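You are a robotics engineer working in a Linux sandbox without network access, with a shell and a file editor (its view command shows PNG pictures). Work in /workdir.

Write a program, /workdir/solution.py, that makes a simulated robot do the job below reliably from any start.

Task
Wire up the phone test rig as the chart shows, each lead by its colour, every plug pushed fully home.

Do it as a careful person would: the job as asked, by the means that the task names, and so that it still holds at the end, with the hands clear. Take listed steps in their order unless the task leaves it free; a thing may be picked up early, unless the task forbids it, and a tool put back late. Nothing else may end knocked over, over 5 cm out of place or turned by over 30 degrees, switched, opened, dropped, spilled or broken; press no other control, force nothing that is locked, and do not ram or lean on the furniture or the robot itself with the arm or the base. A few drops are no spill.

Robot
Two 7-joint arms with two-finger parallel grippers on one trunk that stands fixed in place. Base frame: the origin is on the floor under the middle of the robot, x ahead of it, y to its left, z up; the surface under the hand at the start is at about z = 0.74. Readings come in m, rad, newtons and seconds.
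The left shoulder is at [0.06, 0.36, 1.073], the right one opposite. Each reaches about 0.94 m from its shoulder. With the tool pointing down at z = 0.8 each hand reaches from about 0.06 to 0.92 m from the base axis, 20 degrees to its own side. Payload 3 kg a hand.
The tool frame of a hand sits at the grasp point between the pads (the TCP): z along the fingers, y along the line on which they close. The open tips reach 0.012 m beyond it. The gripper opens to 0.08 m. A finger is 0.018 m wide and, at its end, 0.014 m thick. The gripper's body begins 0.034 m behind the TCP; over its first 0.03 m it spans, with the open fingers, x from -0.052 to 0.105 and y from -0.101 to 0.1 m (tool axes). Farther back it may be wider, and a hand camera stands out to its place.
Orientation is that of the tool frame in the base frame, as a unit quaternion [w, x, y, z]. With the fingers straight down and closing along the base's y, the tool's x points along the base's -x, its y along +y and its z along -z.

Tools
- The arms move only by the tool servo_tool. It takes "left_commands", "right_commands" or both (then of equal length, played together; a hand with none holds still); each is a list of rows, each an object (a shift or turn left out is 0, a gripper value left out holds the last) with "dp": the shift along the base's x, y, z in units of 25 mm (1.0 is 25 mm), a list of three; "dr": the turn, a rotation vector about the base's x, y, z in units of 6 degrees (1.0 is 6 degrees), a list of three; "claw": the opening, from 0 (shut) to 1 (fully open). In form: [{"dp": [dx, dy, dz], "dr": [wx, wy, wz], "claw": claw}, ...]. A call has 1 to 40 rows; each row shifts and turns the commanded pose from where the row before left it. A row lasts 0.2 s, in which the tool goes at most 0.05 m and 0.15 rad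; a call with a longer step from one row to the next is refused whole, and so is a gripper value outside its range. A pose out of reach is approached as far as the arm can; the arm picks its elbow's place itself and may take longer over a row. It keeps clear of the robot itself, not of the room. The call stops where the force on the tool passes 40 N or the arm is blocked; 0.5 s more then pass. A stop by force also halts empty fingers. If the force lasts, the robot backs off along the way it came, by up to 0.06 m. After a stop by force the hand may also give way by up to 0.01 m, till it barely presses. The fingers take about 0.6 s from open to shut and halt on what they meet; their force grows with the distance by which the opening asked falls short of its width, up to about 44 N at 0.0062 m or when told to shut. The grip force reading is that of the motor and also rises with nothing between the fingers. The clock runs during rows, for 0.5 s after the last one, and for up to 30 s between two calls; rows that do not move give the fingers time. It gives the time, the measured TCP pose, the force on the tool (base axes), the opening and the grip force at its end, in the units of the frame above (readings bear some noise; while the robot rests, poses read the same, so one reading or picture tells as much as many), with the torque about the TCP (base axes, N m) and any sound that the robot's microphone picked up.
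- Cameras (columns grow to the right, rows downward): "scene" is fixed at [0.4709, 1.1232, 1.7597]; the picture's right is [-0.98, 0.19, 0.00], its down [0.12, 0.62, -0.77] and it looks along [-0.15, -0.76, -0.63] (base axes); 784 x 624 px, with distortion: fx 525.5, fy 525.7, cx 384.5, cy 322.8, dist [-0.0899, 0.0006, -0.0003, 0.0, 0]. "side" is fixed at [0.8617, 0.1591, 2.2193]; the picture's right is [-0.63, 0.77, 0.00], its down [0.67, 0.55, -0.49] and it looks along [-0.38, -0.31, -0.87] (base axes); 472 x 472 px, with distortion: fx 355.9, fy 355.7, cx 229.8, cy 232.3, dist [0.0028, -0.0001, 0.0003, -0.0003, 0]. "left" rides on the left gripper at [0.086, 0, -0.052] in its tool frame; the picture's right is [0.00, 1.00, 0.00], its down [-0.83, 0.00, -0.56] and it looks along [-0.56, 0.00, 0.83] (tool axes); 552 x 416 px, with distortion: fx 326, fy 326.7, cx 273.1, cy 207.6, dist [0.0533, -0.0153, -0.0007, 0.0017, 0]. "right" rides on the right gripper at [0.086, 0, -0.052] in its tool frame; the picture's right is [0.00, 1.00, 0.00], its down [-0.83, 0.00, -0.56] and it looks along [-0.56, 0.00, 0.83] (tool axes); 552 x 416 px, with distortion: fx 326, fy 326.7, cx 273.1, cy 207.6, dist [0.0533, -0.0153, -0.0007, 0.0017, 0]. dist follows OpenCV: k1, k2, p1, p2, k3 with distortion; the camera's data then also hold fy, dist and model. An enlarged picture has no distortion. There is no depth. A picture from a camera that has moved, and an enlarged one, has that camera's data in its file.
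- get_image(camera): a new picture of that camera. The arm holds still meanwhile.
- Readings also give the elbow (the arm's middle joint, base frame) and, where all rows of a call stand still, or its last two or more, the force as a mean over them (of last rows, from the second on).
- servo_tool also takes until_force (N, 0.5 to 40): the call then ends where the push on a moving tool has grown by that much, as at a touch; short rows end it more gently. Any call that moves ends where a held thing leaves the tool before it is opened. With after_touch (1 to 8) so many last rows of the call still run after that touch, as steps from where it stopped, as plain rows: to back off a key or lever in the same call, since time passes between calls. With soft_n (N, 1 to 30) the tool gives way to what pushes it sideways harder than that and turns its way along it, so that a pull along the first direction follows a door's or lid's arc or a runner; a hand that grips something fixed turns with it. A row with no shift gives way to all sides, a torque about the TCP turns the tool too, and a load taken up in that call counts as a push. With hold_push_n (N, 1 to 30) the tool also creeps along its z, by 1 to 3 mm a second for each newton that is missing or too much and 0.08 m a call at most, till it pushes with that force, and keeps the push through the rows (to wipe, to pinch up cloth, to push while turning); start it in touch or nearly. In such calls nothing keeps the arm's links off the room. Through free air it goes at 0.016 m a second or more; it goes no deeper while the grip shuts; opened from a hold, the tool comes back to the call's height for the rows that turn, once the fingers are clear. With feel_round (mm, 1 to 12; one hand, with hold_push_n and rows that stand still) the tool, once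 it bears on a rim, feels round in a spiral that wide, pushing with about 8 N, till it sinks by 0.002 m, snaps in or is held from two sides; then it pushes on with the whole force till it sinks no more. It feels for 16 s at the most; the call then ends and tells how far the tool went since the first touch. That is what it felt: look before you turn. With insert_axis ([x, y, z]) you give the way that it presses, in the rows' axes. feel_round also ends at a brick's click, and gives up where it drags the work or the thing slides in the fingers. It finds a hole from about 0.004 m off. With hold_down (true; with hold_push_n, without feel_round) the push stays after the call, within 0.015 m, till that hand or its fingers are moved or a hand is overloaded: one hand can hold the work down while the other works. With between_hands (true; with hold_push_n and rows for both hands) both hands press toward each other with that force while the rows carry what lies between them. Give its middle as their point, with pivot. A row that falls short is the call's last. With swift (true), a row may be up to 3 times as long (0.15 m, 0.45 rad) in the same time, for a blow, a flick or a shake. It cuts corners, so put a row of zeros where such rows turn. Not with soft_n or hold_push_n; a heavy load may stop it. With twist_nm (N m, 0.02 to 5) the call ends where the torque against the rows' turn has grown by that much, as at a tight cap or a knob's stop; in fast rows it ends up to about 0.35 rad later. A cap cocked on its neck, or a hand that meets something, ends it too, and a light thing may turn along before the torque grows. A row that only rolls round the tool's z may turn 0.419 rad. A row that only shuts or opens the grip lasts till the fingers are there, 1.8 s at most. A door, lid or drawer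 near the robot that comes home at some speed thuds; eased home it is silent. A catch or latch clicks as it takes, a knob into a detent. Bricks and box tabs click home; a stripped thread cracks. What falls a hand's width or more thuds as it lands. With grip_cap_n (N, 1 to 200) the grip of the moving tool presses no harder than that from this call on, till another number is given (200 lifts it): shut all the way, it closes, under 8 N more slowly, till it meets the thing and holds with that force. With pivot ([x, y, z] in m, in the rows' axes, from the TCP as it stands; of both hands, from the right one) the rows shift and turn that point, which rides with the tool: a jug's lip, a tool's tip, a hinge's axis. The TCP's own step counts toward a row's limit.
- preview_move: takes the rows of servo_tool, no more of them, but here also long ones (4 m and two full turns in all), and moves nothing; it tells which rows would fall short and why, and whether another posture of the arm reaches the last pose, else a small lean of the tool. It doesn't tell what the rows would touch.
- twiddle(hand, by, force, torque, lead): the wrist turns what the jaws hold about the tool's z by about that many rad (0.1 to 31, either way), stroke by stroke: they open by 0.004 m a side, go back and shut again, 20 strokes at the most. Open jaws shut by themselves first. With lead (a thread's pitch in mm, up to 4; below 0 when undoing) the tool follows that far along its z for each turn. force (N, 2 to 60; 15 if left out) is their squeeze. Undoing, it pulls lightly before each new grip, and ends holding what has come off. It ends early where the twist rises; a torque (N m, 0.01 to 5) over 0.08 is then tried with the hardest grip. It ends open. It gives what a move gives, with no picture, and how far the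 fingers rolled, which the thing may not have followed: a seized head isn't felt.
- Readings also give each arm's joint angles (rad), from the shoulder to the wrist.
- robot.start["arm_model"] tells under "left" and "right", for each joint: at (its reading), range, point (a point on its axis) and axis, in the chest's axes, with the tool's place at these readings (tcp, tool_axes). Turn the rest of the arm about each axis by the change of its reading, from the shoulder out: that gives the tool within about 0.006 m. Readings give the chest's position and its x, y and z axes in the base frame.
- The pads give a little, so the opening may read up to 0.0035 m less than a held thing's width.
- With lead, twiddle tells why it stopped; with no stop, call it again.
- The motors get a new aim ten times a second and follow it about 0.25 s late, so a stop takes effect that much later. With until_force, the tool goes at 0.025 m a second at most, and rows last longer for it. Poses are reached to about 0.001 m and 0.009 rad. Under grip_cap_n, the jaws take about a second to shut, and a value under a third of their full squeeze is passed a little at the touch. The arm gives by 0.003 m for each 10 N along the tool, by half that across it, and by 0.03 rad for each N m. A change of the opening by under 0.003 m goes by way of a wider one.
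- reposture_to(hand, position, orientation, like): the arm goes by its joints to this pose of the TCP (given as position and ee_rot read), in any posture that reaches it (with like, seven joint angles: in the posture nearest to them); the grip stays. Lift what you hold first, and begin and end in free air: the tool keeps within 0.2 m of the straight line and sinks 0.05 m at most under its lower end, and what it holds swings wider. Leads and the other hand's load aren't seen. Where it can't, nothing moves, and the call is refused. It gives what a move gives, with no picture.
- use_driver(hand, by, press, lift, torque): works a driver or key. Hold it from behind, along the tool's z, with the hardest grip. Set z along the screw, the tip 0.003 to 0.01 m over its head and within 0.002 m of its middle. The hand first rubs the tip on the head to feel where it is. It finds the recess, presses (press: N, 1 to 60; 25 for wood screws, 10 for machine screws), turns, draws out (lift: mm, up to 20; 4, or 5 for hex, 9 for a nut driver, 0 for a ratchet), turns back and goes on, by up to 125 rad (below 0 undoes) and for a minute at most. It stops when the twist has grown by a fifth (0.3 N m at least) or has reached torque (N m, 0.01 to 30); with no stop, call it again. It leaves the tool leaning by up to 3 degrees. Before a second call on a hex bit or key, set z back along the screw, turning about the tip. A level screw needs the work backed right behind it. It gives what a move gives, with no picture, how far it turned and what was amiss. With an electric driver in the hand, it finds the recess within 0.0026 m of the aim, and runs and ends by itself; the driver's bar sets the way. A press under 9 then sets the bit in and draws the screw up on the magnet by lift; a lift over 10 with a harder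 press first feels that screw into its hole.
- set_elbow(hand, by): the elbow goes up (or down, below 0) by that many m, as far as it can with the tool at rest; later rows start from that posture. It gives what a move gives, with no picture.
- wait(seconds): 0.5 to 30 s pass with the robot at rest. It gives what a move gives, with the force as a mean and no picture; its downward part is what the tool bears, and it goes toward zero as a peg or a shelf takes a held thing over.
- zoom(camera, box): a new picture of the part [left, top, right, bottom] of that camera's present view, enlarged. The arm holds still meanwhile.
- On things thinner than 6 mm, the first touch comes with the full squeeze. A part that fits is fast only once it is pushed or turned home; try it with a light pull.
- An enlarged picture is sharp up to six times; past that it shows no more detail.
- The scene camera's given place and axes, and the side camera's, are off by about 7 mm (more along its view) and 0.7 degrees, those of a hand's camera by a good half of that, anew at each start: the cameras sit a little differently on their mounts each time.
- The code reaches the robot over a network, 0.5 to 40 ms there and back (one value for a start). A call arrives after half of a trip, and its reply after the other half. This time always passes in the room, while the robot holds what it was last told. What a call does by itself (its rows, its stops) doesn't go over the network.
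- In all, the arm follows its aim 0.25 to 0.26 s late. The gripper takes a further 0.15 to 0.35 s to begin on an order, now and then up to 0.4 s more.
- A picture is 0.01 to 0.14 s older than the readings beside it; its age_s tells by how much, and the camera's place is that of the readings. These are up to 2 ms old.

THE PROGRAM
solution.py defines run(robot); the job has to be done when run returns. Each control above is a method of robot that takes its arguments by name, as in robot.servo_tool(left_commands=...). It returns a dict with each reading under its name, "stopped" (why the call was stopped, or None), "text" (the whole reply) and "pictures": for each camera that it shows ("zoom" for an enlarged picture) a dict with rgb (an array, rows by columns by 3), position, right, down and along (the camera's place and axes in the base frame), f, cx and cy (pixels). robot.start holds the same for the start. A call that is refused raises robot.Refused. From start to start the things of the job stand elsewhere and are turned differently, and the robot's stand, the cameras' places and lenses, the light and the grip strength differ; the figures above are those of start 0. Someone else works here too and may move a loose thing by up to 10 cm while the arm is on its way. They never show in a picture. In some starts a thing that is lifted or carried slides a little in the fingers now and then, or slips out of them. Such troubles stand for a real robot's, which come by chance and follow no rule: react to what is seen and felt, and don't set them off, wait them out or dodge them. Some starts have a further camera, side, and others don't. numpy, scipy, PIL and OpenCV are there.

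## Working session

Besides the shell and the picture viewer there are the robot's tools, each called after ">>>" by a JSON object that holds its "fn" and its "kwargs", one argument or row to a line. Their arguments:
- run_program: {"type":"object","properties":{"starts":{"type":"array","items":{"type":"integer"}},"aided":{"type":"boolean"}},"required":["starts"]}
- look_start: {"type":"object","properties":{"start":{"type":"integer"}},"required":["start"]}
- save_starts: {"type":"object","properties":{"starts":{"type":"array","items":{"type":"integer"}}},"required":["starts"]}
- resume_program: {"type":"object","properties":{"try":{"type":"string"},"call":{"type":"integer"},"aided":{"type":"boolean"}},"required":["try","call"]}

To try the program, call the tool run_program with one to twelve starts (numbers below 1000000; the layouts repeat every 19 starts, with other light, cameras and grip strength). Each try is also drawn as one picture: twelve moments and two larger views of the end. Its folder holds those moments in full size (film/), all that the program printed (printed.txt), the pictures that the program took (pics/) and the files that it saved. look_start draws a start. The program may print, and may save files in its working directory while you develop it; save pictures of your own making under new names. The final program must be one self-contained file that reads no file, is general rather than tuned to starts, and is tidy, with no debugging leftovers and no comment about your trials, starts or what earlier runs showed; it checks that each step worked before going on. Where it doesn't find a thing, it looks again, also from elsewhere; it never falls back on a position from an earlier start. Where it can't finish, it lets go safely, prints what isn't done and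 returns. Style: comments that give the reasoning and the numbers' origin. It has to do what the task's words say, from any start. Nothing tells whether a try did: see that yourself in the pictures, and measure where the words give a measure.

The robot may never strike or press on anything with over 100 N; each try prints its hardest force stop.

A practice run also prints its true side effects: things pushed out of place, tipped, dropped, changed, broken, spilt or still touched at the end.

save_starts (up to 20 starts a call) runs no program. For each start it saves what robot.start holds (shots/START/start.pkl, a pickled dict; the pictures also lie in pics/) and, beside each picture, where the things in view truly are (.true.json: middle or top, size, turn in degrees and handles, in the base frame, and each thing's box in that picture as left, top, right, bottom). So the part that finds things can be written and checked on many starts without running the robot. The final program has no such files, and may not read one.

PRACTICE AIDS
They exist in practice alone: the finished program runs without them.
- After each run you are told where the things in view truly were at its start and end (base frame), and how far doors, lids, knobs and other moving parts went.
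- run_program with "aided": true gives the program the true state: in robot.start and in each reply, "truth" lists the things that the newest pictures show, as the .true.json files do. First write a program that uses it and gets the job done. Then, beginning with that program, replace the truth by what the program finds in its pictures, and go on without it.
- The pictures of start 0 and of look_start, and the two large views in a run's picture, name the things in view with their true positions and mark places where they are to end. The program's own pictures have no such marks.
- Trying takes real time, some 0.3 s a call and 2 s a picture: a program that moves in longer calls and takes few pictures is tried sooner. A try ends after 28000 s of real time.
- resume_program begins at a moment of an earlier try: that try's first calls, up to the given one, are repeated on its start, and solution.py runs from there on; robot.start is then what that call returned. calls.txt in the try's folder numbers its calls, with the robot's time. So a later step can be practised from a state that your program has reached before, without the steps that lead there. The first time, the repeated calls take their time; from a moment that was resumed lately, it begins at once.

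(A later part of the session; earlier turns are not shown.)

```bash
cd /workdir && sed -n 1,290p src/g_job.py
```

```text
# ---------------------------------------------------------------------------------------------
# The job
# ---------------------------------------------------------------------------------------------

LOOK_TILT = np.radians(15)          # the camera then looks almost straight down
FAR_BACK = -0.19                    # plugs behind this line need a view of their own
SHOW_X, SHOW_Z = -0.075, 0.065      # where a held plug is measured: just clear of the plugged leads
TRAVEL_Z = 0.09                     # with the TCP this high the hand passes over every case
SNAG_FORCE = 5      # N: well over a lead's weight and stiffness, half of what it takes to seat a plug
ROUND = 7           # tries at one lead: each is a little bolder, and the last one starts over
PATIENCE = 4 * ROUND - 1


class Job:
    def __init__(self, robot):
        self.arms = Arms(robot)
        self.hand = None                # the working hand; the other one watches it
        self.wiring = {}                # colour -> its two sockets, from the chart
        self.faulty = []                # sockets whose plugs looked wrong at the last inspection
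        self.plugged = {}               # socket name -> colour
        self.sightings = {}             # colour -> y of its loose plugs when last seen
        self.tries = Counter()          # colour -> tries since one of its plugs went in
        self.stuck = set()              # leads to be moved before they are gripped again
        self.maybe_caught = False       # whether a cable may hang on the working hand's fingers
        self.drift = {hand: np.zeros(3) for hand in HANDS}      # sockets as felt, less as seen
        self.dice = np.random.default_rng(0)

    def free_sockets(self, colour):
        return [socket for socket in self.wiring[colour] if socket.name not in self.plugged]

    def used_sockets(self, colour=None):
        return [socket for socket in SOCKETS if socket.name in self.plugged
                and colour in (None, self.plugged[socket.name])]

    # ----- getting about -----

    def watch_pose(self, y):
        """Where the other hand stands, out of the way, to see a plug held at `y` from the side."""
        side = SIDE[self.hand]
        target = np.array([SHOW_X, side * min(side * y, max(side * socket.place[1] for socket in SOCKETS)), SHOW_Z])
        for effort in np.linspace(0, 1, 11):    # at a long stretch it keeps farther off and leans back
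            pose = looking_at(target, 0.31 + 0.1 * effort, side * np.pi / 2, *np.radians([15, 10, -40 * side * effort]))
            if self.arms.span(OTHER[self.hand], pose) < GREATEST_SPAN:
                break
        return pose

    def travel(self, *path, opening=None, **options):
        """Take the working hand along `path`, with the other one keeping its distance."""
        stopped = self.arms.move({self.hand: path, OTHER[self.hand]: [self.watch_pose(pose.p[1]) for pose in path]},
                                 openings=None if opening is None else {self.hand: opening}, **options)
        if stopped:
            self.maybe_caught = True
            raise Trouble(f"a move of the {self.hand} hand ended early: {stopped}")

    def carry(self, *path):
        self.travel(*path, pace=0.02, until_force=SNAG_FORCE)

    def carry_toward(self, *path):
        """Follow `path` as far as the cables allow."""
        with suppress(Trouble):
            self.carry(*path)

    def feel_to(self, *path, pace=0.005):
        """Move the working hand alone till it meets something. Returns whether it did."""
        return bool(self.arms.move({self.hand: path}, pace, until_force=SNAG_FORCE))

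    def at_height(self, z):
        tool = self.arms.pose(self.hand)
        return tool.shifted((z - tool.p[2]) * Z)

    def hand_for(self, y):
        return "left" if y + self.arms.frame.p[1] > 0 else "right"

    def boldness(self, colour):
        rounds, tries = divmod(self.tries[colour] - 1, ROUND)
        return tries + 2 * rounds

    def workspace(self, colour, plug):
        # If nothing else helps, the arm may fold a little more tightly.
        return Workspace(self.arms, self.hand, plug.place, obstacles(self.used_sockets()),
                         LEAST_SPAN - 0.005 * self.boldness(colour))

    # ----- looking -----

    def read_wiring(self):
        """Read the chart that stands behind the instruments, from other places if need be."""
        for distance, y in product((0.45, 0.38), (-0.47, -0.32, -0.62, -0.17, -0.77)):
            self.hand = self.hand_for(y)
            # Aimed low in the picture, the chart is clear of the fingers.
            self.travel(looking_at(np.array([0.25, y, 0.15]), distance, *np.radians([0, 25, -8])))
            self.arms.tag = 'chart'  #DBG
            if wiring := read_chart(self.arms.look(self.hand)):
                return wiring
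            log('NOTE chart unread')  #DBG
        raise Trouble("the chart could not be read")

    def overview_pose(self, y, far_back=False):
        x, tilt = (-0.10, 0) if far_back else (-0.05, LOOK_TILT)
        return camera_at(np.array([x, y, 0.26]), camera_ahead(0, tilt))

    def wide_map(self, hand):
        self.arms.tag, self.arms.next_tag = getattr(self.arms, 'next_tag', 'over'), 'over'  #DBG
        view = self.arms.look(hand)
        return BenchMap(view, self.arms.pose(hand), self.arms.width(hand), (-0.15, view.pose.p[1]), 0.22, 0.001)

    def overview(self, y, near, far_back=False):
        """A map of the bench round `y`, by the hand that can work between there and `near`."""
        y = np.clip(y, -0.9, 0.03)
        self.hand = self.hand_for((2 * y + near) / 3)
        self.travel(self.overview_pose(y, far_back), opening=FULL_OPENING)
        self.arms.mind_elbows()
        return self.wide_map(self.hand)

    def close_map(self, place, reach=0.065, level=PLUG_LEVEL):
        """A map from straight above, so that raised cables show where they really are."""
        foot = np.array([min(place[0], -0.028), place[1], level])
        for lean in np.radians(range(0, 30, 4)):        # close to the robot it has to lean away
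            pose = Pose(foot, turned(lean * Y)) @ camera_at(0.165 * Z, camera_ahead(0, LOOK_TILT))
            if self.arms.span(self.hand, pose) > LEAST_SPAN + 0.015:
                break
        self.travel(pose, opening=FULL_OPENING)
        self.arms.mind_elbows()
        self.arms.tag = 'close %.4f %.4f %.4f %.4f' % (*place, reach, level)  #DBG
        view = self.arms.look(self.hand, [*place, level], 1.4)
        return BenchMap(view, self.arms.pose(self.hand), self.arms.width(self.hand), place, reach, 0.0005, level)

    def course_of(self, colour, bench, cable):
        """A traced cable in space. Two more views, at right angles, show its height however it runs."""
        maps = []
        for side in (0.09, -0.09):
            self.travel(camera_at(np.array([0.03, bench.eye[1] + side, 0.26]), camera_ahead(0, 0)))
            self.arms.next_tag = 'stereo'  #DBG
            maps.append(self.wide_map(self.hand))
        return bench.course(colour, cable, maps)

    def as_seen(self, socket, bench):
        """Where a seated plug shows on a map of the bench."""
        return Plug(bench.apparent(socket.place - BODY_LENGTH / 2 * X), 0, socket.kind, 1)

    def loose_plugs(self, bench, colour):
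        free = self.free_sockets(colour)
        # Any seated plug casts a shadow that may pass for black.
        seated = [self.as_seen(socket, bench) for socket in self.used_sockets(None if colour == "black" else colour)]
        return [plug for plug in bench.plugs(colour, sorted({socket.kind for socket in free}))
                if plug.place[0] < -0.005 and not any(overlap(plug, other) for other in seated)][:len(free)]

    def survey(self):
        """Note where each lead lies. Returns them in the order in which they bury each other least."""
        maps = []
        for stops in ((-0.02, -0.5), (-0.26, -0.74)):
            self.arms.move({hand: [self.overview_pose(y)] for hand, y in zip(HANDS, stops)})
            maps += [self.wide_map(hand) for hand in HANDS]
        harm = Counter()        # (a, b) -> harm of doing a before b
        for colour in self.wiring:
            bench, plugs = max(((bench, self.loose_plugs(bench, colour)) for bench in maps),
                               key=lambda found: sum(plug.score for plug in found[1]))
            if plugs:
                self.sightings[colour] = plugs[0].place[1]
                harm.update({(colour, other): 1.5 for other in bench.lying_on(colour, plugs)})
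                harm.update({(other, colour): sum(covers(hanging_loop(sockets), plug) for plug in plugs)
                             for other, sockets in self.wiring.items()})
        order, waiting = [], list(self.wiring)
        while waiting:
            order.append(min(waiting, key=lambda a: sum(1.5 * harm[a, b] - harm[b, a] for b in waiting if b != a)))
            waiting.remove(order[-1])
        log('SURVEY', {c: round(float(y), 3) for c, y in self.sightings.items()}, order, 'harm', round(sum(harm[a, b] for i, a in enumerate(order) for b in order[i + 1:]), 1), 'was', round(sum(harm[a, b] for i, a in enumerate(list(self.wiring)) for b in list(self.wiring)[i + 1:]), 1))  #DBG
        return order

    def find(self, colour):
        """A map centred on this lead, and its loose plugs; none if they are hidden."""
        home = np.mean([socket.place[1] for socket in self.free_sockets(colour)])
        start = self.sightings.get(colour, home)
        # A plugged lead cannot be far, but a loose one may be anywhere.
        shifts = (0, 0.2, -0.2) if self.used_sockets(colour) else (0, 0.2, -0.2, 0.4, -0.4, 0.6, -0.6)
        seen = []
        for y, far_back in product([start + shift for shift in shifts if -1.0 < start + shift < 0.15], (False, True)):
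            bench = self.overview(y, home, far_back)
            plugs = self.loose_plugs(bench, colour)
            seen += plugs
            # A poor match is taken at first; if that leads nowhere, a better one is looked for.
            if plugs and plugs[0].score > (0.3 if self.tries[colour] < 3 else 0.5):
                break
        if seen:
            x, y = max(seen, key=lambda plug: plug.score).place
            self.sightings[colour] = y
            if not plugs or abs(y - bench.eye[1]) > 0.08 or far_back != (x < FAR_BACK):
                bench = self.overview(y, home, x < FAR_BACK)
                plugs = self.loose_plugs(bench, colour)
        return bench, plugs

    def clutter(self, colour, bench, plug, cable):
        # From a socket the cable hangs for about 13 cm before it lies on the bench.
        hanging = [bench.cable(colour, self.as_seen(socket, bench), 0.13) for socket in self.used_sockets(colour)]
        return bench.clutter(colour, plug, cable, hanging, set(self.plugged.values()))

    # ----- gripping and letting go -----

    def grip_at(self, tool, opening, shut=0.0, pace=0.005):
        """Come straight down to `tool` and shut the fingers, unless they land high on something."""
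        arms, hover = self.arms, tool.shifted(0.04 * Z)
        self.travel(tool.shifted(max(0.045, TRAVEL_Z - tool.p[2]) * Z), opening=opening)
        arms.move({self.hand: [hover]}, 0.02)
        arms.settle(self.hand, hover)
        self.maybe_caught = True
        if self.feel_to(tool.shifted(0.006 * Z)) or self.feel_to(tool, pace=pace) or arms.force(self.hand)[2] > 2:
            short = arms.pose(self.hand).p[2] - tool.p[2]
            if short > 0.006:       # more than a cable's thickness
                raise Trouble(f"the fingers landed on something {short:.3f} m too high")
            arms.move({self.hand: [arms.pose(self.hand).shifted(0.0005 * Z)]})
        arms.set_fingers(self.hand, shut)

    def fingers_bare(self):
        self.arms.set_fingers(self.hand, 0)
        self.arms.tag = 'fingers'  #DBG
        caught = cable_on_fingers(self.arms.look(self.hand), self.arms.pose(self.hand))
        log('FINGERS', round(float(cable_on_fingers.values), 2), self.arms.width(self.hand))  #DBG
        return not caught and self.arms.width(self.hand) < 0.0015

    def shake_off(self, first_side):
        """Slide a cable off the ledge behind a pad: slacken it, then sweep the open hand both ways."""
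        log('NOTE shake off')  #DBG
        spot = self.at_height(min(self.arms.pose(self.hand).p[2], 0.07))
        spot.p[0] = np.clip(spot.p[0], -0.12, SHOW_X)
        self.carry_toward(spot)
        self.arms.set_fingers(self.hand, 0.05)
        for side in (first_side, -first_side, 0):
            end = spot.shifted(0.09 * side * spot.r[:, 1])
            self.carry_toward(end.shifted(min(0, SHOW_X - end.p[0]) * X))

    def let_go(self):
        """Open the fingers a little and rise to travel height, with no cable caught on them."""
        if self.maybe_caught:
            if self.arms.width(self.hand) < 0.02:
                self.arms.set_fingers(self.hand, self.arms.width(self.hand) + 0.008)
            for side in (1, -1, 1, -1):
                if not self.feel_to(self.at_height(TRAVEL_Z)) and self.fingers_bare():
                    break
                self.shake_off(side)
            else:
                self.feel_to(self.at_height(TRAVEL_Z))
        self.maybe_caught = False

    def lay_down(self, tool):
        """Lay what is held down at this tool pose, or as near to it as its cable allows."""
        here = self.arms.pose(self.hand)
        if here.p[0] > SHOW_X and here.p[2] > 0.025:
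            self.feel_to(here.shifted((SHOW_X - here.p[0]) * X))
        height = max(self.arms.pose(self.hand).p[2], 0.06 * (np.linalg.norm((here.p - tool.p)[:2]) > 0.04))
        self.carry_toward(self.at_height(height), tool.shifted((height - tool.p[2]) * Z))
        self.feel_to(self.at_height(tool.p[2] + 0.003))

    # ----- pulling a plug into the clear -----

    def pull_clear(self, colour, bench, plug, cable):
        """Draw a plug out from under other leads, or away from the cases, by its cable."""
        used, boldness = self.used_sockets(colour), self.boldness(colour)
        pull = plan_pull(self.course_of(colour, bench, cable), bench, self.clutter(colour, bench, plug, cable),
                         self.workspace(colour, plug), used[0].place if used else None,
                         lambda n: boldness * self.dice.random(n))
        if pull: log('PULL', colour, pull.cost, pull.start.p, np.degrees(wrap(pull.start.heading)), pull.end.p, np.degrees(wrap(pull.end.heading)), 'spot', *pull.spot)  #DBG
        if pull is None or pull.cost > 13 + 4 * boldness and self.tries[colour] % ROUND:
            raise Blocked(f"the {colour} cable cannot be reached")
        # Shut to half the cable's thickness the fingers hold it well and do not wedge on it.
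        self.grip_at(pull.start, PINCH_OPENING, shut=0.0012, pace=0.002)
        log('PINCH', self.arms.width(self.hand), self.arms.pose(self.hand).p[2] - pull.start.p[2])  #DBG
        if self.arms.width(self.hand) < 0.002:
            raise Trouble(f"the fingers missed the {colour} cable")
        self.stuck.discard(colour)
        self.sightings[colour] = pull.spot[1]
        try:
            self.carry(pull.start.shifted(0.012 * Z), pull.end.shifted(0.01 * Z))
        finally:
            self.feel_to(self.at_height(pull.end.p[2] + 0.003))
        self.let_go()

    def dig_out(self, colour):
        """Follow a lead from its plugged end to where it disappears, and pull on that end."""
        if not self.used_sockets(colour):
            raise Trouble(f"no {colour} plug was seen")
        socket = self.used_sockets(colour)[0]
        y = socket.place[1]
        for _ in range(2):      # the second look is from between the two ends
            bench = self.overview(y, socket.place[1])
            cable = bench.cable(colour, self.as_seen(socket, bench), CABLE_LENGTH + 0.05)[::-1] + (0, 0, np.pi)
            y = (socket.place[1] + cable[0, 1]) / 2
        self.pull_clear(colour, bench, Plug(cable[0, :2], cable[0, 2] + np.pi, socket.kind, 0), cable)

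    # ----- plugging in -----

    def holds(self, kind):
```

```bash
cd /workdir && sed -n 290,600p src/g_job.py
```

```text
    def holds(self, kind):
        # The pads give, so the opening reads about 0.7 mm less than the plug's width.
        return abs(self.arms.width(self.hand) + 0.0007 - KINDS[kind].width) < 0.0017

    def insertion_pose(self, socket, held):
        """The tool with its plug home, or None; if the hand needs the room, the plug may slope a little."""
        home = Pose(socket.place + self.drift[self.hand] * (0, 1, 1))
        boxes = obstacles([other for other in self.used_sockets() if other is not socket])
        for slope in np.radians([0, -3, 3, -6, 6]):
            tool = home @ Pose(r=turned(slope * Y)) @ Pose(-BODY_LENGTH / 2 * X) @ held.inverse()
            if tool.r[0, 2] < np.sin(np.radians(42)) and clearance(tool, KINDS[socket.kind].width, boxes) > 0.0005:
                return tool
        return None

    def push_home(self, socket, held, force, feel):
        """Push till the plug sinks no more. Returns whether it snapped in, and how far it is off."""
        arms = self.arms
        heard = len(arms.sounds)
        arms.servo({self.hand: [{}] * 3}, hold_push_n=force, feel_round=feel, insert_axis=list(arms.frame.r[:, 0]))
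        off = (arms.pose(self.hand) @ held).apply(BODY_LENGTH / 2 * X) - socket.place
        log('INSERT', socket.name, self.hand, force, 'off', (off * 1e3).round(1), 'drift', (self.drift[self.hand] * 1e3).round(1), arms.sounds[heard:], arms.reading['time'])  #DBG
        return "snap" in arms.sounds[heard:], off

    def measure(self, colour, socket, expected):
        """Show the held plug to the other hand. Returns how it sits in the fingers, and how surely."""
        arms, scorers = self.arms, []
        for z in (SHOW_Z, SHOW_Z + 0.035):
            self.carry(Pose([SHOW_X, socket.place[1], z]) @ expected.inverse())
            arms.tag = 'side %s %s %s' % (colour, socket.kind, ' '.join('%.5f' % v for v in np.r_[expected.p, Rotation.from_matrix(expected.r).as_rotvec()]))  #DBG
            view = arms.look(OTHER[self.hand], (arms.pose(self.hand) @ expected).p, 3)
            scorers.append(side_scorer(view, arms.pose(self.hand), expected, socket.kind, colour))
            held, quality = measure_hold(scorers, expected)
            log('HOLD', quality, ((expected.inverse() @ held).p * 1e3).round(1), np.degrees(expected.turn_to(held)[1]), arms.width(self.hand))  #DBG
            # A surprising result may come from the cables behind it, so then that background is changed.
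            if quality > 0.25 and np.linalg.norm(held.p - expected.p) < 0.004 and np.linalg.norm(held.turn_to(expected)) < 0.08:
                break
        return held, quality

    def seat(self, colour, socket, held):
        """Feel the held plug into its socket and push it home."""
        arms, hand = self.arms, self.hand
        for _ in range(3):
            held, quality = self.measure(colour, socket, held)
            home = self.insertion_pose(socket, held)
            if quality < 0.1 or not self.holds(socket.kind) or home is None:
                raise Trouble(f"the {colour} plug sits badly in the fingers")
            before = home.shifted(-(KINDS[socket.kind].tip + 0.003) * X)
            if self.feel_to(before.shifted(-0.008 * X), before):
                raise Trouble(f"the {colour} plug caught before {socket.name}")
            arms.settle(hand, before)
            # The catch takes about 10 N; a plug that went in a little askew needs more.
            snapped, off = self.push_home(socket, held, 18, 4)
            if not snapped and off[0] > 0.002 - KINDS[socket.kind].tip:
                snapped, off = self.push_home(socket, held, 28, 1)
            if snapped:
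                self.drift[hand] += 0.4 * np.clip(off - self.drift[hand], -0.002, 0.002)
                self.plugged[socket.name] = colour
                return
            arms.move({hand: [arms.pose(hand).shifted(-0.025 * X)]}, 0.005)
        raise Trouble(f"the {colour} plug did not snap into {socket.name}")

    def before_socket(self, socket, held):
        """The tool pose that lays the held plug on the bench, facing its socket."""
        return lying(Plug((-0.12, socket.place[1]), 0, socket.kind, 1)) @ held.inverse()

    def plug_in(self, colour, plug, socket, grip, covered):
        """Take `plug` to `socket`; `covered` says that a cable lies over its front."""
        arms = self.arms
        self.stuck.add(colour)
        self.grip_at(grip.tool, grip.opening)
        # The width in the fingers tells the two ends of a USB lead apart better than the picture.
        fitting = [s for s in [socket] + self.free_sockets(colour) if self.holds(s.kind)]
        if not fitting:
            raise Trouble(f"the fingers closed to {arms.width(self.hand):.4f} m on the {colour} plug")
        socket, tool = fitting[0], arms.pose(self.hand)
        held = tool.inverse() @ lying(plug._replace(heading=grip.facing, kind=socket.kind))
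        held.p[1] = 0
        rest = tool.shifted([*(-(0.032 if covered else 0.008) * toward(plug.heading)), 0])
        # On a long way the lead is lifted higher, so that it does not sweep the others along.
        height = np.interp(abs(socket.place[1] - plug.place[1]) + 0.05 * abs(wrap(grip.facing)), (0.05, 0.15), (0.07, 0.10))
        try:
            self.carry(rest.shifted(0.006 * Z), rest.shifted(height * Z),
                       Pose([SHOW_X, socket.place[1], height]) @ held.inverse())
            rest = self.before_socket(socket, held)
            if self.insertion_pose(socket, held):
                self.seat(colour, socket, held)
                self.tries[colour] = 0
            else:       # this grip has no room at a tall case, but now the plug can be taken afresh
                self.lay_down(rest)
                self.sightings[colour] = socket.place[1]
            self.stuck.discard(colour)
        except Trouble:
            if arms.width(self.hand) > 0.0015:
                self.lay_down(rest)
            else:
                self.stuck.discard(colour)
            self.sightings[colour] = arms.pose(self.hand).p[1]
            raise
        self.let_go()

    # ----- choosing what to do -----

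    def grip_for(self, colour, bench, plug):
        clutter = self.clutter(colour, bench, plug, bench.cable(colour, plug, 0.05))
        grip = plan_grip(plug, bench, clutter, self.workspace(colour, plug))
        front = placed([*plug.place, plug.heading], patch((0.008, 0.032), (0, 0.003)))
        return grip, bench.at(clutter, front)[..., 0].mean() > 0.06

    def choose(self, colour, bench, plugs):
        """The plug to take next and its socket."""
        options = []
        for plug in plugs:
            grip, _ = self.grip_for(colour, bench, plug)
            for socket in (socket for socket in self.free_sockets(colour) if socket.kind == plug.kind):
                # A short way leaves the second plug where it is, unless the cable then hangs over it.
                cable = np.linspace((-0.05, socket.place[1]), plug.place - 0.15 * toward(plug.heading), 30)
                options.append((min(grip.cost if grip else 15, 15) + 30 * abs(plug.place[1] - socket.place[1])
                                + sum(4 * covers(cable, other) for other in plugs if other is not plug)
                                - 8 * plug.score + self.boldness(colour) * self.dice.random(), plug, socket))
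        return min(options, key=lambda option: option[0])[1:]

    def advance(self, colour):
        """Take one step with this lead: plug one end in, or else move it to where it can be gripped."""
        bench, plugs = self.find(colour)
        log('FOUND', colour, [(round(p.score, 2), p.place.round(3).tolist(), round(np.degrees(p.heading)), p.kind) for p in plugs])  #DBG
        if not plugs:
            return self.dig_out(colour)
        plug, socket = self.choose(colour, bench, plugs)
        if others := [other.place[1] for other in plugs if other is not plug]:
            self.sightings[colour] = others[0]
        close = self.close_map(plug.place)
        same = [other for other in close.plugs(colour, [plug.kind]) if np.linalg.norm(other.place - plug.place) < 0.02]
        if same:
            plug = same[0]
            grip, covered = self.grip_for(colour, close, plug)
            log('CLOSE', colour, plug.score, plug.place, np.degrees(plug.heading), socket.name, 'grip', grip and (round(float(grip.cost), 1), round(float(grip.opening), 4), round(np.degrees(grip.tool.heading)), round(np.degrees(np.arccos(-grip.tool.r[2, 2])))), covered, 'HIGH' if grip and plan_grip.gap > LOW_GAP else '')  #DBG
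            # Now and then a stuck plug is simply gripped again, in case its cable is no help.
            if grip and grip.cost < 5 + 2 * self.boldness(colour) and (colour not in self.stuck or self.tries[colour] % 4 == 3):
                return self.plug_in(colour, plug, socket, grip, covered)
        elif self.tries[colour] % 2:
            raise Trouble(f"the {colour} plug was not there on a closer look")
        cable = bench.cable(colour, plug, 0.31)
        middle = (cable[:, 1].min() + cable[:, 1].max()) / 2
        if abs(middle - bench.eye[1]) > 0.06:       # the cable runs off toward the picture's side
            bench = self.overview(middle, middle)
            cable = bench.cable(colour, plug, 0.31)
        return self.pull_clear(colour, bench, plug, cable)

    def still_to_try(self, colours):
        return [colour for colour in colours if self.free_sockets(colour) and self.tries[colour] < PATIENCE]

    def wire(self, order):
        """Plug the leads in, in this order as far as they allow it."""
        while waiting := self.still_to_try(order):
            if self.arms.reading['time'] > 3000: break  #DBG
            colour, blocked = waiting[0], False
            self.tries[colour] += 1
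            self.arms.sounds.clear()
            log('=====', colour, self.tries[colour], self.arms.reading['time'])  #DBG
            try:
                if self.tries[colour] % ROUND == 0 and self.used_sockets(colour):
                    self.press(self.used_sockets(colour)[0], afresh=True, untangle=True)
                else:
                    self.advance(colour)
            except Trouble as trouble:
                log('TROUBLE', trouble)  #DBG
                blocked = isinstance(trouble, Blocked)
                self.let_go()
            if "pop" in self.arms.sounds:       # a plug came out
                for socket in self.inspect():
                    self.press(socket, afresh=True)
            if blocked or self.tries[colour] % 4 == 0 and self.tries[colour]:
                order.append(order.pop(order.index(colour)))        # the others may make way for it

    # ----- plugs that are in -----

    def untangle(self, colour, socket, held):
        """Lift a lead by the held plug till it hangs free and untwists; lay it back on top of the others."""
        start = Pose([SHOW_X, socket.place[1], 0.1]) @ held.inverse()
        y = np.mean([end.place[1] for end in self.wiring[colour]]) + self.dice.uniform(-0.04, 0.04)
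        self.sightings[colour] = y
        self.stuck.discard(colour)
        self.carry_toward(start, Pose([-0.1, y, CABLE_LENGTH + 0.08], start.r))
        # Drawn backward as it lands, the loose plug comes to face the sockets.
        self.carry_toward(Pose([-0.15, y, min(self.arms.pose(self.hand).p[2], 0.25)], start.r))
        self.carry(start)

    def press(self, socket, afresh, untangle=False):
        """Grip a seated plug and push it home once more; if `afresh`, draw it out and seat it anew."""
        arms, colour = self.arms, self.plugged[socket.name]
        log('=====', 'lift' if untangle else 'redo' if afresh else 'press', socket.name.replace(' ', '_'), arms.reading['time'])  #DBG
        self.hand = self.hand_for(socket.place[1])
        held = grip_pose((-0.002, 0), 0, np.radians(20)).inverse() @ lying(Plug((0, 0), 0, socket.kind, 1))
        try:
            self.grip_at(self.insertion_pose(socket, held).shifted(-0.002 * X), KINDS[socket.kind].width + 0.011)
            if not self.holds(socket.kind):
                if arms.width(self.hand) < 0.006:
                    del self.plugged[socket.name]
                raise Trouble(f"the fingers closed to {arms.width(self.hand):.4f} m at {socket.name}")
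            if afresh:
                del self.plugged[socket.name]
                arms.move({self.hand: [arms.pose(self.hand).shifted(-0.025 * X)]}, 0.005)
                if untangle:
                    self.untangle(colour, socket, held)
                self.seat(colour, socket, held)
            else:
                self.push_home(socket, held, 18, 1)
        except Trouble as trouble:
            log('TROUBLE', trouble)  #DBG
            if socket.name not in self.plugged:
                self.sightings[colour] = socket.place[1]
                if self.holds(socket.kind):
                    self.lay_down(self.before_socket(socket, held))
        self.let_go()

    def inspect(self):
        """Look at the plugs from above, three sockets at a time. Returns those that are not home."""
        faulty = []
        for first in range(0, len(SOCKETS), 3):
            if not (sockets := [socket for socket in SOCKETS[first:first + 3] if socket.name in self.plugged]):
                continue
            middle = np.mean([SOCKETS[first + i].place[1] for i in (0, 2)])
            self.hand = self.hand_for(middle)
            panel = self.close_map((-0.028, middle), 0.075, SOCKET_Z)
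            panel.seen &= panel.points[..., 0] < -0.003     # the glossy fronts mirror the plugs
            for socket in sockets:
                home = np.array([self.drift[self.hand][0] - BODY_LENGTH / 2, socket.place[1], 0])
                fit, quality = search(panel.outline_scorer(socket.kind, self.plugged[socket.name]),
                                      trials_round(home - 0.009 * X, (0.010, 0.003, 0.18), (21, 7, 7)), (0.001, 0.001, 0.03))
                log('CHECK', socket.name, self.plugged[socket.name], round(quality, 2), ((fit - home) * (1e3, 1e3, 57.3)).round(1))  #DBG
                # The camera places a seated plug to about 1 mm and 2 degrees; a loose one sags and skews.
                if quality < 0.08 or (np.abs(fit - home) > (0.003, 0.0038, 0.08)).any():
                    faulty.append(socket)
        return faulty

    # ----- the whole -----

    def work(self):
        self.arms.find_rig()
        self.wiring = self.read_wiring()
        order = self.survey()
        self.wire(order)
        self.faulty = self.inspect()
        for _ in range(3):
            for socket in self.faulty:
                self.press(socket, afresh=True)
            self.wire(order)
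            # A tug on its cable can draw a plug out by less than a picture shows for certain.
            for socket in self.used_sockets():
                self.press(socket, afresh=False)
            self.faulty = self.inspect()
            if not self.faulty and not self.still_to_try(self.wiring):
                break
        for y in (-0.7, -0.4, -0.1):  #DBG
            self.overview(y, y)  #DBG

    def stand_clear(self):
        """Put down anything still held, then raise both hands well above the bench."""
        arms = self.arms
        if self.hand:
            if 0.002 < arms.width(self.hand) < 0.017 and arms.pose(self.hand).p[0] < -0.03:
                self.lay_down(self.at_height(FINGER_REACH))
            self.let_go()
            arms.move({hand: [Pose([-0.12, arms.pose(hand).p[1], 0.3], arms.pose(hand).r)] for hand in HANDS})

    def report(self):
        undone = [f"the {colour} lead is not plugged into {socket.name}"
                  for colour in self.wiring for socket in self.free_sockets(colour)]
        undone += [f"the plug in {socket.name} may not be fully home" for socket in self.faulty]
        if not self.wiring:
            undone = ["no lead is plugged in"]
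        print("Not done: " + "; ".join(undone) if undone else f"All {len(self.plugged)} plugs are home as the chart shows.")


def run(robot):
    job = Job(robot)
    for stage in (job.work, job.stand_clear):
        try:
            stage()
        except (Trouble, robot.Refused) as trouble:
            print("Stopped:", trouble)
    job.report()
```

```bash
cd /workdir && cat summ.py lg.py sh.py | head -120; python3 summ.py 021 '*' | cut -c1-260
```

```text
import sys,glob,re
# summ.py run [start] : one line per start, one token per attempt; troubles abbreviated
for d in sorted(glob.glob('runs/%s_start%s'%(sys.argv[1],sys.argv[2] if len(sys.argv)>2 else '*'))):
    L=open(d+'/log.txt').read().splitlines()
    out='';last=None
    for l in L:
        w=l.split()
        if l.startswith('====='):
            if w[1] in ('press','redo','lift','drop'):
                out+=('\n  %s@%d:'%(w[1],float(w[3])) if w[1]!=last else '')+' ~'+w[2]
            elif w[1]!=last: out+='\n  %s@%d:'%(w[1],float(w[3]))
            else: out+=' |'
            last=w[1]
        elif l.startswith('CLOSE'): m=re.search(r'grip (None|\((?:np.float\d+\()?([\d.]+))',l); out+=' g'+(m.group(2) or '-')+'H'*('HIGH' in l)
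        elif l.startswith('PULL'): out+=' P%.0f'%float(w[2])
        elif l.startswith('CHECK'):
            v=[float(x) for x in re.search(r'\[(.*)\]',l).group(1).split(',')]
            if float(w[4])<.1 or abs(v[0])>2.5 or abs(v[1])>2.3 or abs(v[2])>3.8: out+='\n  '+l; last=None
        elif l.startswith('ELBOW') and float(w[-1])>20: out+=' E'
        elif l.startswith('INSERT') and last=='press': out+=' SNAP!' if 'snap' in l else ' ok' if abs(float(re.search(r'off \[([^,]*)',l).group(1))+2)<2.2 else ' (%s)'%re.search(r'off \[([^,]*)',l).group(1)
        elif l.startswith('INSERT'): out+=' OK' if 'snap' in l else ' no(%s)'%re.search(r'off \[([^,]*)',l).group(1)
        elif l.startswith('FOUND') and l.endswith('[]'): out+=' unseen'
        elif l.startswith('HOLD') and float(w[1])<0.2: out+=' q%.2f'%float(w[1])
        elif l.startswith(('TROUBLE','NOTE')):
            t=' '.join(w[1:]); t=re.sub(r'a move of .*? early: (stopped in row \d+ \(\w+ hand\): the )?','stop ',t); t=re.sub(r'hand stopped in row \d+ \((\w)\w+ hand\): the ',r'stop \1 ',t); t=re.sub(r'\b(the|plug|fingers|on|to|something)\b ?','',t)
            out+=' <'+t[:34].strip()+'>'
        elif l.startswith('   .') and re.search(r' (pop|thud|crack)',l) and not out.endswith('!'): out+=' '+re.search(r' (pop|thud|crack)',l).group(1)+'!'
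        elif l.startswith('   .') and 'limit' in l and not out.endswith('40N'): out+=' 40N'
    out=re.sub(r' ~\S+ ok(?= ~|\n|$)','',out)
    lines=[x for x in out.split('\n') if x and (len(sys.argv)>3 or not re.fullmatch(r'\s*\w+@\d+:(( E)* g[\d.]+H? OK( \|)?)+',x))]
    print('##',d.split('/')[1],open(d+'/printed.txt').read().strip()[-200:],'E%d'%out.count(' E')); print('\n'.join(lines).replace(' E ',' ').replace(' E ',' ').replace(' E ',' '))
import sys,re
# lg.py run_start t0 t1 [all]: log lines of the working hand between two times
L=open('runs/%s/log.txt'%sys.argv[1]).read().splitlines(); t=0; prev=None
for i,l in enumerate(L):
    w=l.split()
    if l.startswith('   .'): t=float(w[2])
    if not float(sys.argv[2])<=t<=float(sys.argv[3]): continue
    if l.startswith('   .'):
        if prev==w[1] and len(sys.argv)<5: continue
        prev=w[1]
        l=re.sub(r'stopped in row (\d+) \((\w)\w+ hand\): ',r'STOP\1\2 ',l); l=l.replace('the force on the tool changed by as much as was asked; the commanded pose now lies on the hand','touch')
        if len(sys.argv)<5: l=re.sub(r'q \[.*?\]','',l)
        print(l[5:].replace(', ',' ')[:170])
    elif l.startswith('VIEW'): print('VIEW',w[1],l.split(']')[-1][:30])
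    else: print(l.replace(', ',' ')[:170])
from off import *
# sh.py run_start:t[:t...] ... : the last overview (or close map with c) before each time, with the logged plans drawn
ims=[]
for spec in sys.argv[1:]:
  run,*ts=spec.split(':')
  L=open(f'runs/{run}/log.txt').read().splitlines()
  V=views(run); idx=[i for i,l in enumerate(L) if l.startswith('VIEW')]
  T=[];t=0
  for l in L:
      if l.startswith('   .'): t=float(l.split()[2])
      T.append(t)
  for tt in ts:
    kind='close' if tt.endswith('c') else 'side' if tt.endswith('s') else 'over'; tt=float(tt.rstrip('cs'))
    c=[(i,v) for i,v in zip(idx,V) if v.tag.startswith(kind)]
    i,l=([x for x in c if T[x[0]]>=tt] or c[-1:])[0]
    v=l.get()
    if kind=='side':
        im=cv2.resize(u8(v.rgb*1.15),(400,300),interpolation=cv2.INTER_AREA)
    else:
        cy=v.pose.p[1]; s=0.001; x0=0.02; 
        if kind=='close': cen=np.array(l.tag.split()[1:3],float); s=0.0004; x0=cen[0]+0.06; cy=cen[1]
        im=u8(v.sample(v.rgb,grid([x0,cy+200*s,0.005],-s*X,-s*Y,300,400),cv2.BORDER_CONSTANT)*1.15)
        px=lambda p:(int((cy-p[1])/s+200),int((x0-p[0])/s))
        for j in range(i+1,len(L)):
            if L[j].startswith('====='): break
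            if L[j].startswith('PULL'):
                a,b=[json.loads(x) for x in re.findall(r'\[.*?\]',L[j])]
                cv2.arrowedLine(im,px(a),px(b),(255,0,255),1,tipLength=.1); cv2.circle(im,px(a),4,(255,0,255),1)
            if L[j].startswith('CLOSE'):
                cv2.circle(im,px(json.loads(re.findall(r'\[.*?\]',L[j])[0])),3,(0,255,255),1)
    cv2.putText(im,'%s t%d'%(run[4:],T[i]),(2,296),0,.45,(255,255,0),1); ims.append(im)
save('v/a.png',tile(ims,min(4,len(ims))))
## 021_start39 All 18 plugs are home as the chart shows. E3
  yellow@384: g1.1 OK | g12.3H P6 <stop force tool changed by as much> <shake off> | g1.4 OK
  blue@637: g0.1 OK | g20.5 P1 | g14.3 P2 | g0.1 OK
  press@990: ~HUB_12V ok E
## 021_start40 All 18 plugs are home as the chart shows. E12
  blue@33: g0.0 OK | g- P2 | g0.1 OK
  green@358: g15.7H P3 <shake off> | g0.0 <shake off> | g1.9 OK | g3.9H OK
  yellow@579: g4.5 <yellow sits badly in> <shake off> <shake off> | g- P7 | g2.8H OK | <yellow was not there a closer look> | unseen P7 <shake off> | g0.0 OK
  pink@921: g0.6 OK | g10.9 P2 | g4.7 no(-2.6) no(-2.4) q0.17 q0.14 no(-3.3) no(-3.2) q0.18 q0.15 no(-1.2) no(-1.1) <pink did not snap into FIXTURE AUD> | g5.0H OK
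  purple@1287: g0.0 OK | g5.3H P4 40N <shake off> | g3.5H OK
  orange@1449: g0.3 OK | g0.2 OK E
  press@1560: ~HUB_12V ok E
## 021_start41 All 18 plugs are home as the chart shows. E18
  pink@670: g1.0 OK | g14.4 P5 <shake off> | g0.9 OK
  purple@819: g7.2 P11 <missed purple cable> | g6.2 OK | unseen P10 <stop force tool changed by as much> <shake off> | g21.3 P6 <shake off> | g0.0 OK E
  press@1081: ~HUB_12V ok E
## 021_start42 All 18 plugs are home as the chart shows. E38
  black@140: g2.9H OK <shake off> | g3.8H q0.10 <black sits badly in> | g0.0 P5 <shake off> | g0.0 q0.17 OK
  blue@844: g0.6 OK | g10.7 P3 | g1.9 OK
  pink@966: g0.8 OK | g10.3 P8 <shake off> | g0.5 OK E
  CHECK FIXTURE USB white 0.72 [0.0, -3.5, 12.0]
  redo@1129: ~FIXTURE_USB <closed 0.0000 m at FIXTURE USB>
  white@1150: g6.0H P4 pop! <stop force tool changed by as much> | g6.8 40N <closed 0.0016 m white> | g6.7 <closed 0.0003 m white> | g6.5 P8 <shake off> | g1.2 OK
  press@1356: ~HUB_12V ok E
## 021_start44 All 18 plugs are home as the chart shows. E5
  orange@227: g0.0 OK | g12.8H P4 | g0.0 OK
  blue@762: g2.9 OK | g20.9H P13 <blue cable cannot be reached> | g20.7H P15 <shake off> | g0.8 OK
  press@933: ~HUB_12V ok E
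## 021_start47 All 18 plugs are home as the chart shows. E4
  red@223: g0.1 OK | g2.6H <landed 0.007 m too high> | g2.8 P2 | g0.1 OK
  white@442: g0.2 OK | g16.1 P3 <shake off> | g7.4 P13 <out of reach> <stop out of reach> <out of reach> <shake off> <out of reach> <out of reach> <out of reach> <out of reach> <shake off> <out of reach> <out of reach> <out of reach> | g3.6 OK
  black@678: g0.1 OK | g- P5 | g0.0 OK
  green@824: g3.9 OK | g20.0 P3 | g1.0 OK
  blue@944: g4.8 OK | g19.2 P13 | g3.2 OK
  CHECK HUB 1 white 0.43 [-3.0, -1.7, 10.6]
  redo@1181: ~HUB_1 pop! OK
  press@1210: ~HUB_12V ok E
## 021_start49 All 18 plugs are home as the chart shows. E17
 <chart unread> <chart unread> <chart unread> <chart unread> <chart unread>
  red@51: g24.0H P23 <red cable cannot be reached>
  yellow@94: g0.2 OK | g4.6H no(-6.2) no(-5.2) OK
  black@285: g6.7H P2 <missed black cable> | g5.7 <landed 0.011 m too high> | g6.2 <landed 0.011 m too high> | g5.2 P4
  green@388: g1.1 OK | g1.3 <landed 0.011 m too high> | g0.6 P8 <stop force tool changed by as much> <shake off> | g0.6 OK
  blue@574: g0.6 OK | g16.5H P4 | g1.2 OK
  white@703: g0.0 <landed 0.009 m too high> | g0.1 P3 40N | g0.7 OK | unseen P4 | g0.0 OK
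  orange@914: g0.1 OK | g2.1 <landed 0.011 m too high> | g11.0 P2 <shake off> | g2.5 OK
  purple@1082: g73.8H P9 | g1.9 OK | g0.0 OK
  red@1218: g25.7H P18 <red cable cannot be reached>
  black@1233: g0.1 OK | g10.0H P1 | g5.5 OK
  red@1360: g47.2H P14 <out of reach> <shake off> <out of reach> <out of reach> <out of reach> <out of reach> <shake off> <out of reach> <out of reach> <out of reach> | g7.4 <closed 0.0004 m red> <shake off> | g0.0 P9 | g0.1 OK <shake off> | g1.6 <shake off> |
  CHECK FIXTURE BATT yellow 0.67 [-3.2, -2.0, 0.0]
  CHECK FIXTURE UART blue 0.55 [-2.2, -3.0, -0.6]
  CHECK PROGRAMMER USB purple 0.71 [-1.2, -2.7, -0.6]
  CHECK PROGRAMMER 12V orange 0.68 [-1.2, -2.8, -0.3]
  CHECK HUB 2 purple 0.67 [-0.8, -2.5, 0.0]
  CHECK HUB 12V orange 0.67 [-1.2, -2.8, -0.6]
  redo@1900: ~FIXTURE_BATT pop! OK
  press@1936: ~HUB_12V ok E
  CHECK FIXTURE TEST green 0.66 [-1.0, -2.5, 0.6]
  CHECK FIXTURE UART blue 0.57 [-1.3, -2.7, -1.1]
  CHECK FIXTURE AUDIO pink 0.61 [-1.0, -2.5, 0.3]
  CHECK FIXTURE USB white 0.72 [-1.2, -2.5, 0.0]
  CHECK PROGRAMMER UART blue 0.57 [-2.2, -3.0, -1.7]
  CHECK PROGRAMMER USB purple 0.71 [-0.8, -2.5, -0.3]
  CHECK PROGRAMMER 12V orange 0.67 [-1.0, -2.5, -1.1]
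  CHECK HUB 2 purple 0.67 [0.0, -2.5, 0.0]
  CHECK HUB 12V orange 0.65 [0.0, -2.5, -1.1]
## 021_start50 All 18 plugs are home as the chart shows. E31
  white@146: g0.0 OK | g3.0 <landed 0.009 m too high> | g9.3H P4 | unseen P3 | g0.0 OK
  pink@551: g1.0 OK | g22.7 P3 | g0.4 OK
  blue@678: g15.2H P10 | g3.7H OK | g34.6H P16 <blue cable cannot be reached>
  red@787: g29.7H P3 | g3.1 OK | g3.9H OK
  green@903: g0.2 OK | g18.1 P4 | g4.0H OK
  blue@1128: g12.4 P18 <blue cable cannot be reached> | g11.6 P19 | g5.9H OK
  press@1246: ~HUB_12V ok E
## 021_start51 All 18 plugs are home as the chart shows. E5
  yellow@399: g0.1 OK | g10.7 P1 | g0.3 OK
  green@614: g7.1H P4 | g0.0 OK | g30.5H P11 <stop force tool changed by as much> <shake off> | g4.1 OK
  press@1015: ~HUB_12V ok E
## 021_start53 All 18 plugs are home as the chart shows. E2
  yellow@591: g4.4H OK | g20.2 P4 | g0.5 OK
  blue@715: g0.1 OK | unseen P4 | g8.4 P2 | g1.2 OK
  white@893: g13.6H P3 | g0.6 OK | g1.2 OK
  press@1040: ~HUB_12V ok E
## 021_start54 All 18 plugs are home as the chart shows. E24
  red@150: g19.9H P5 | g5.7H OK | g4.2H OK
  yellow@378: g0.9 OK | g45.4H P2 | g1.6 OK
  green@493: g30.2H P6 40N | g35.7H P10 | g41.3H P12 <shake off> | g2.2 OK | g3.6H OK
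  white@852: g0.0 OK | g17.4 P2 40N | g18.0 P3 <shake off> | g13.8H P7 | g16.9 P5
  orange@1159: g0.7 OK | g8.6H P7 40N <out of reach> <stop out of reach> <out of reach> <shake off> <out of reach> <out of reach> <shake off> <out of reach> | g12.2 P4 40N | g11.7 P5 <shake off> | g4.9 OK
  white@1432: g0.6 OK E
  press@1499: ~HUB_12V ok E
## 021_start56 All 18 plugs are home as the chart shows. E5
  pink@687: g10.7H P4 | g1.5 OK | g0.3 OK
  press@929: ~HUB_12V ok E
```

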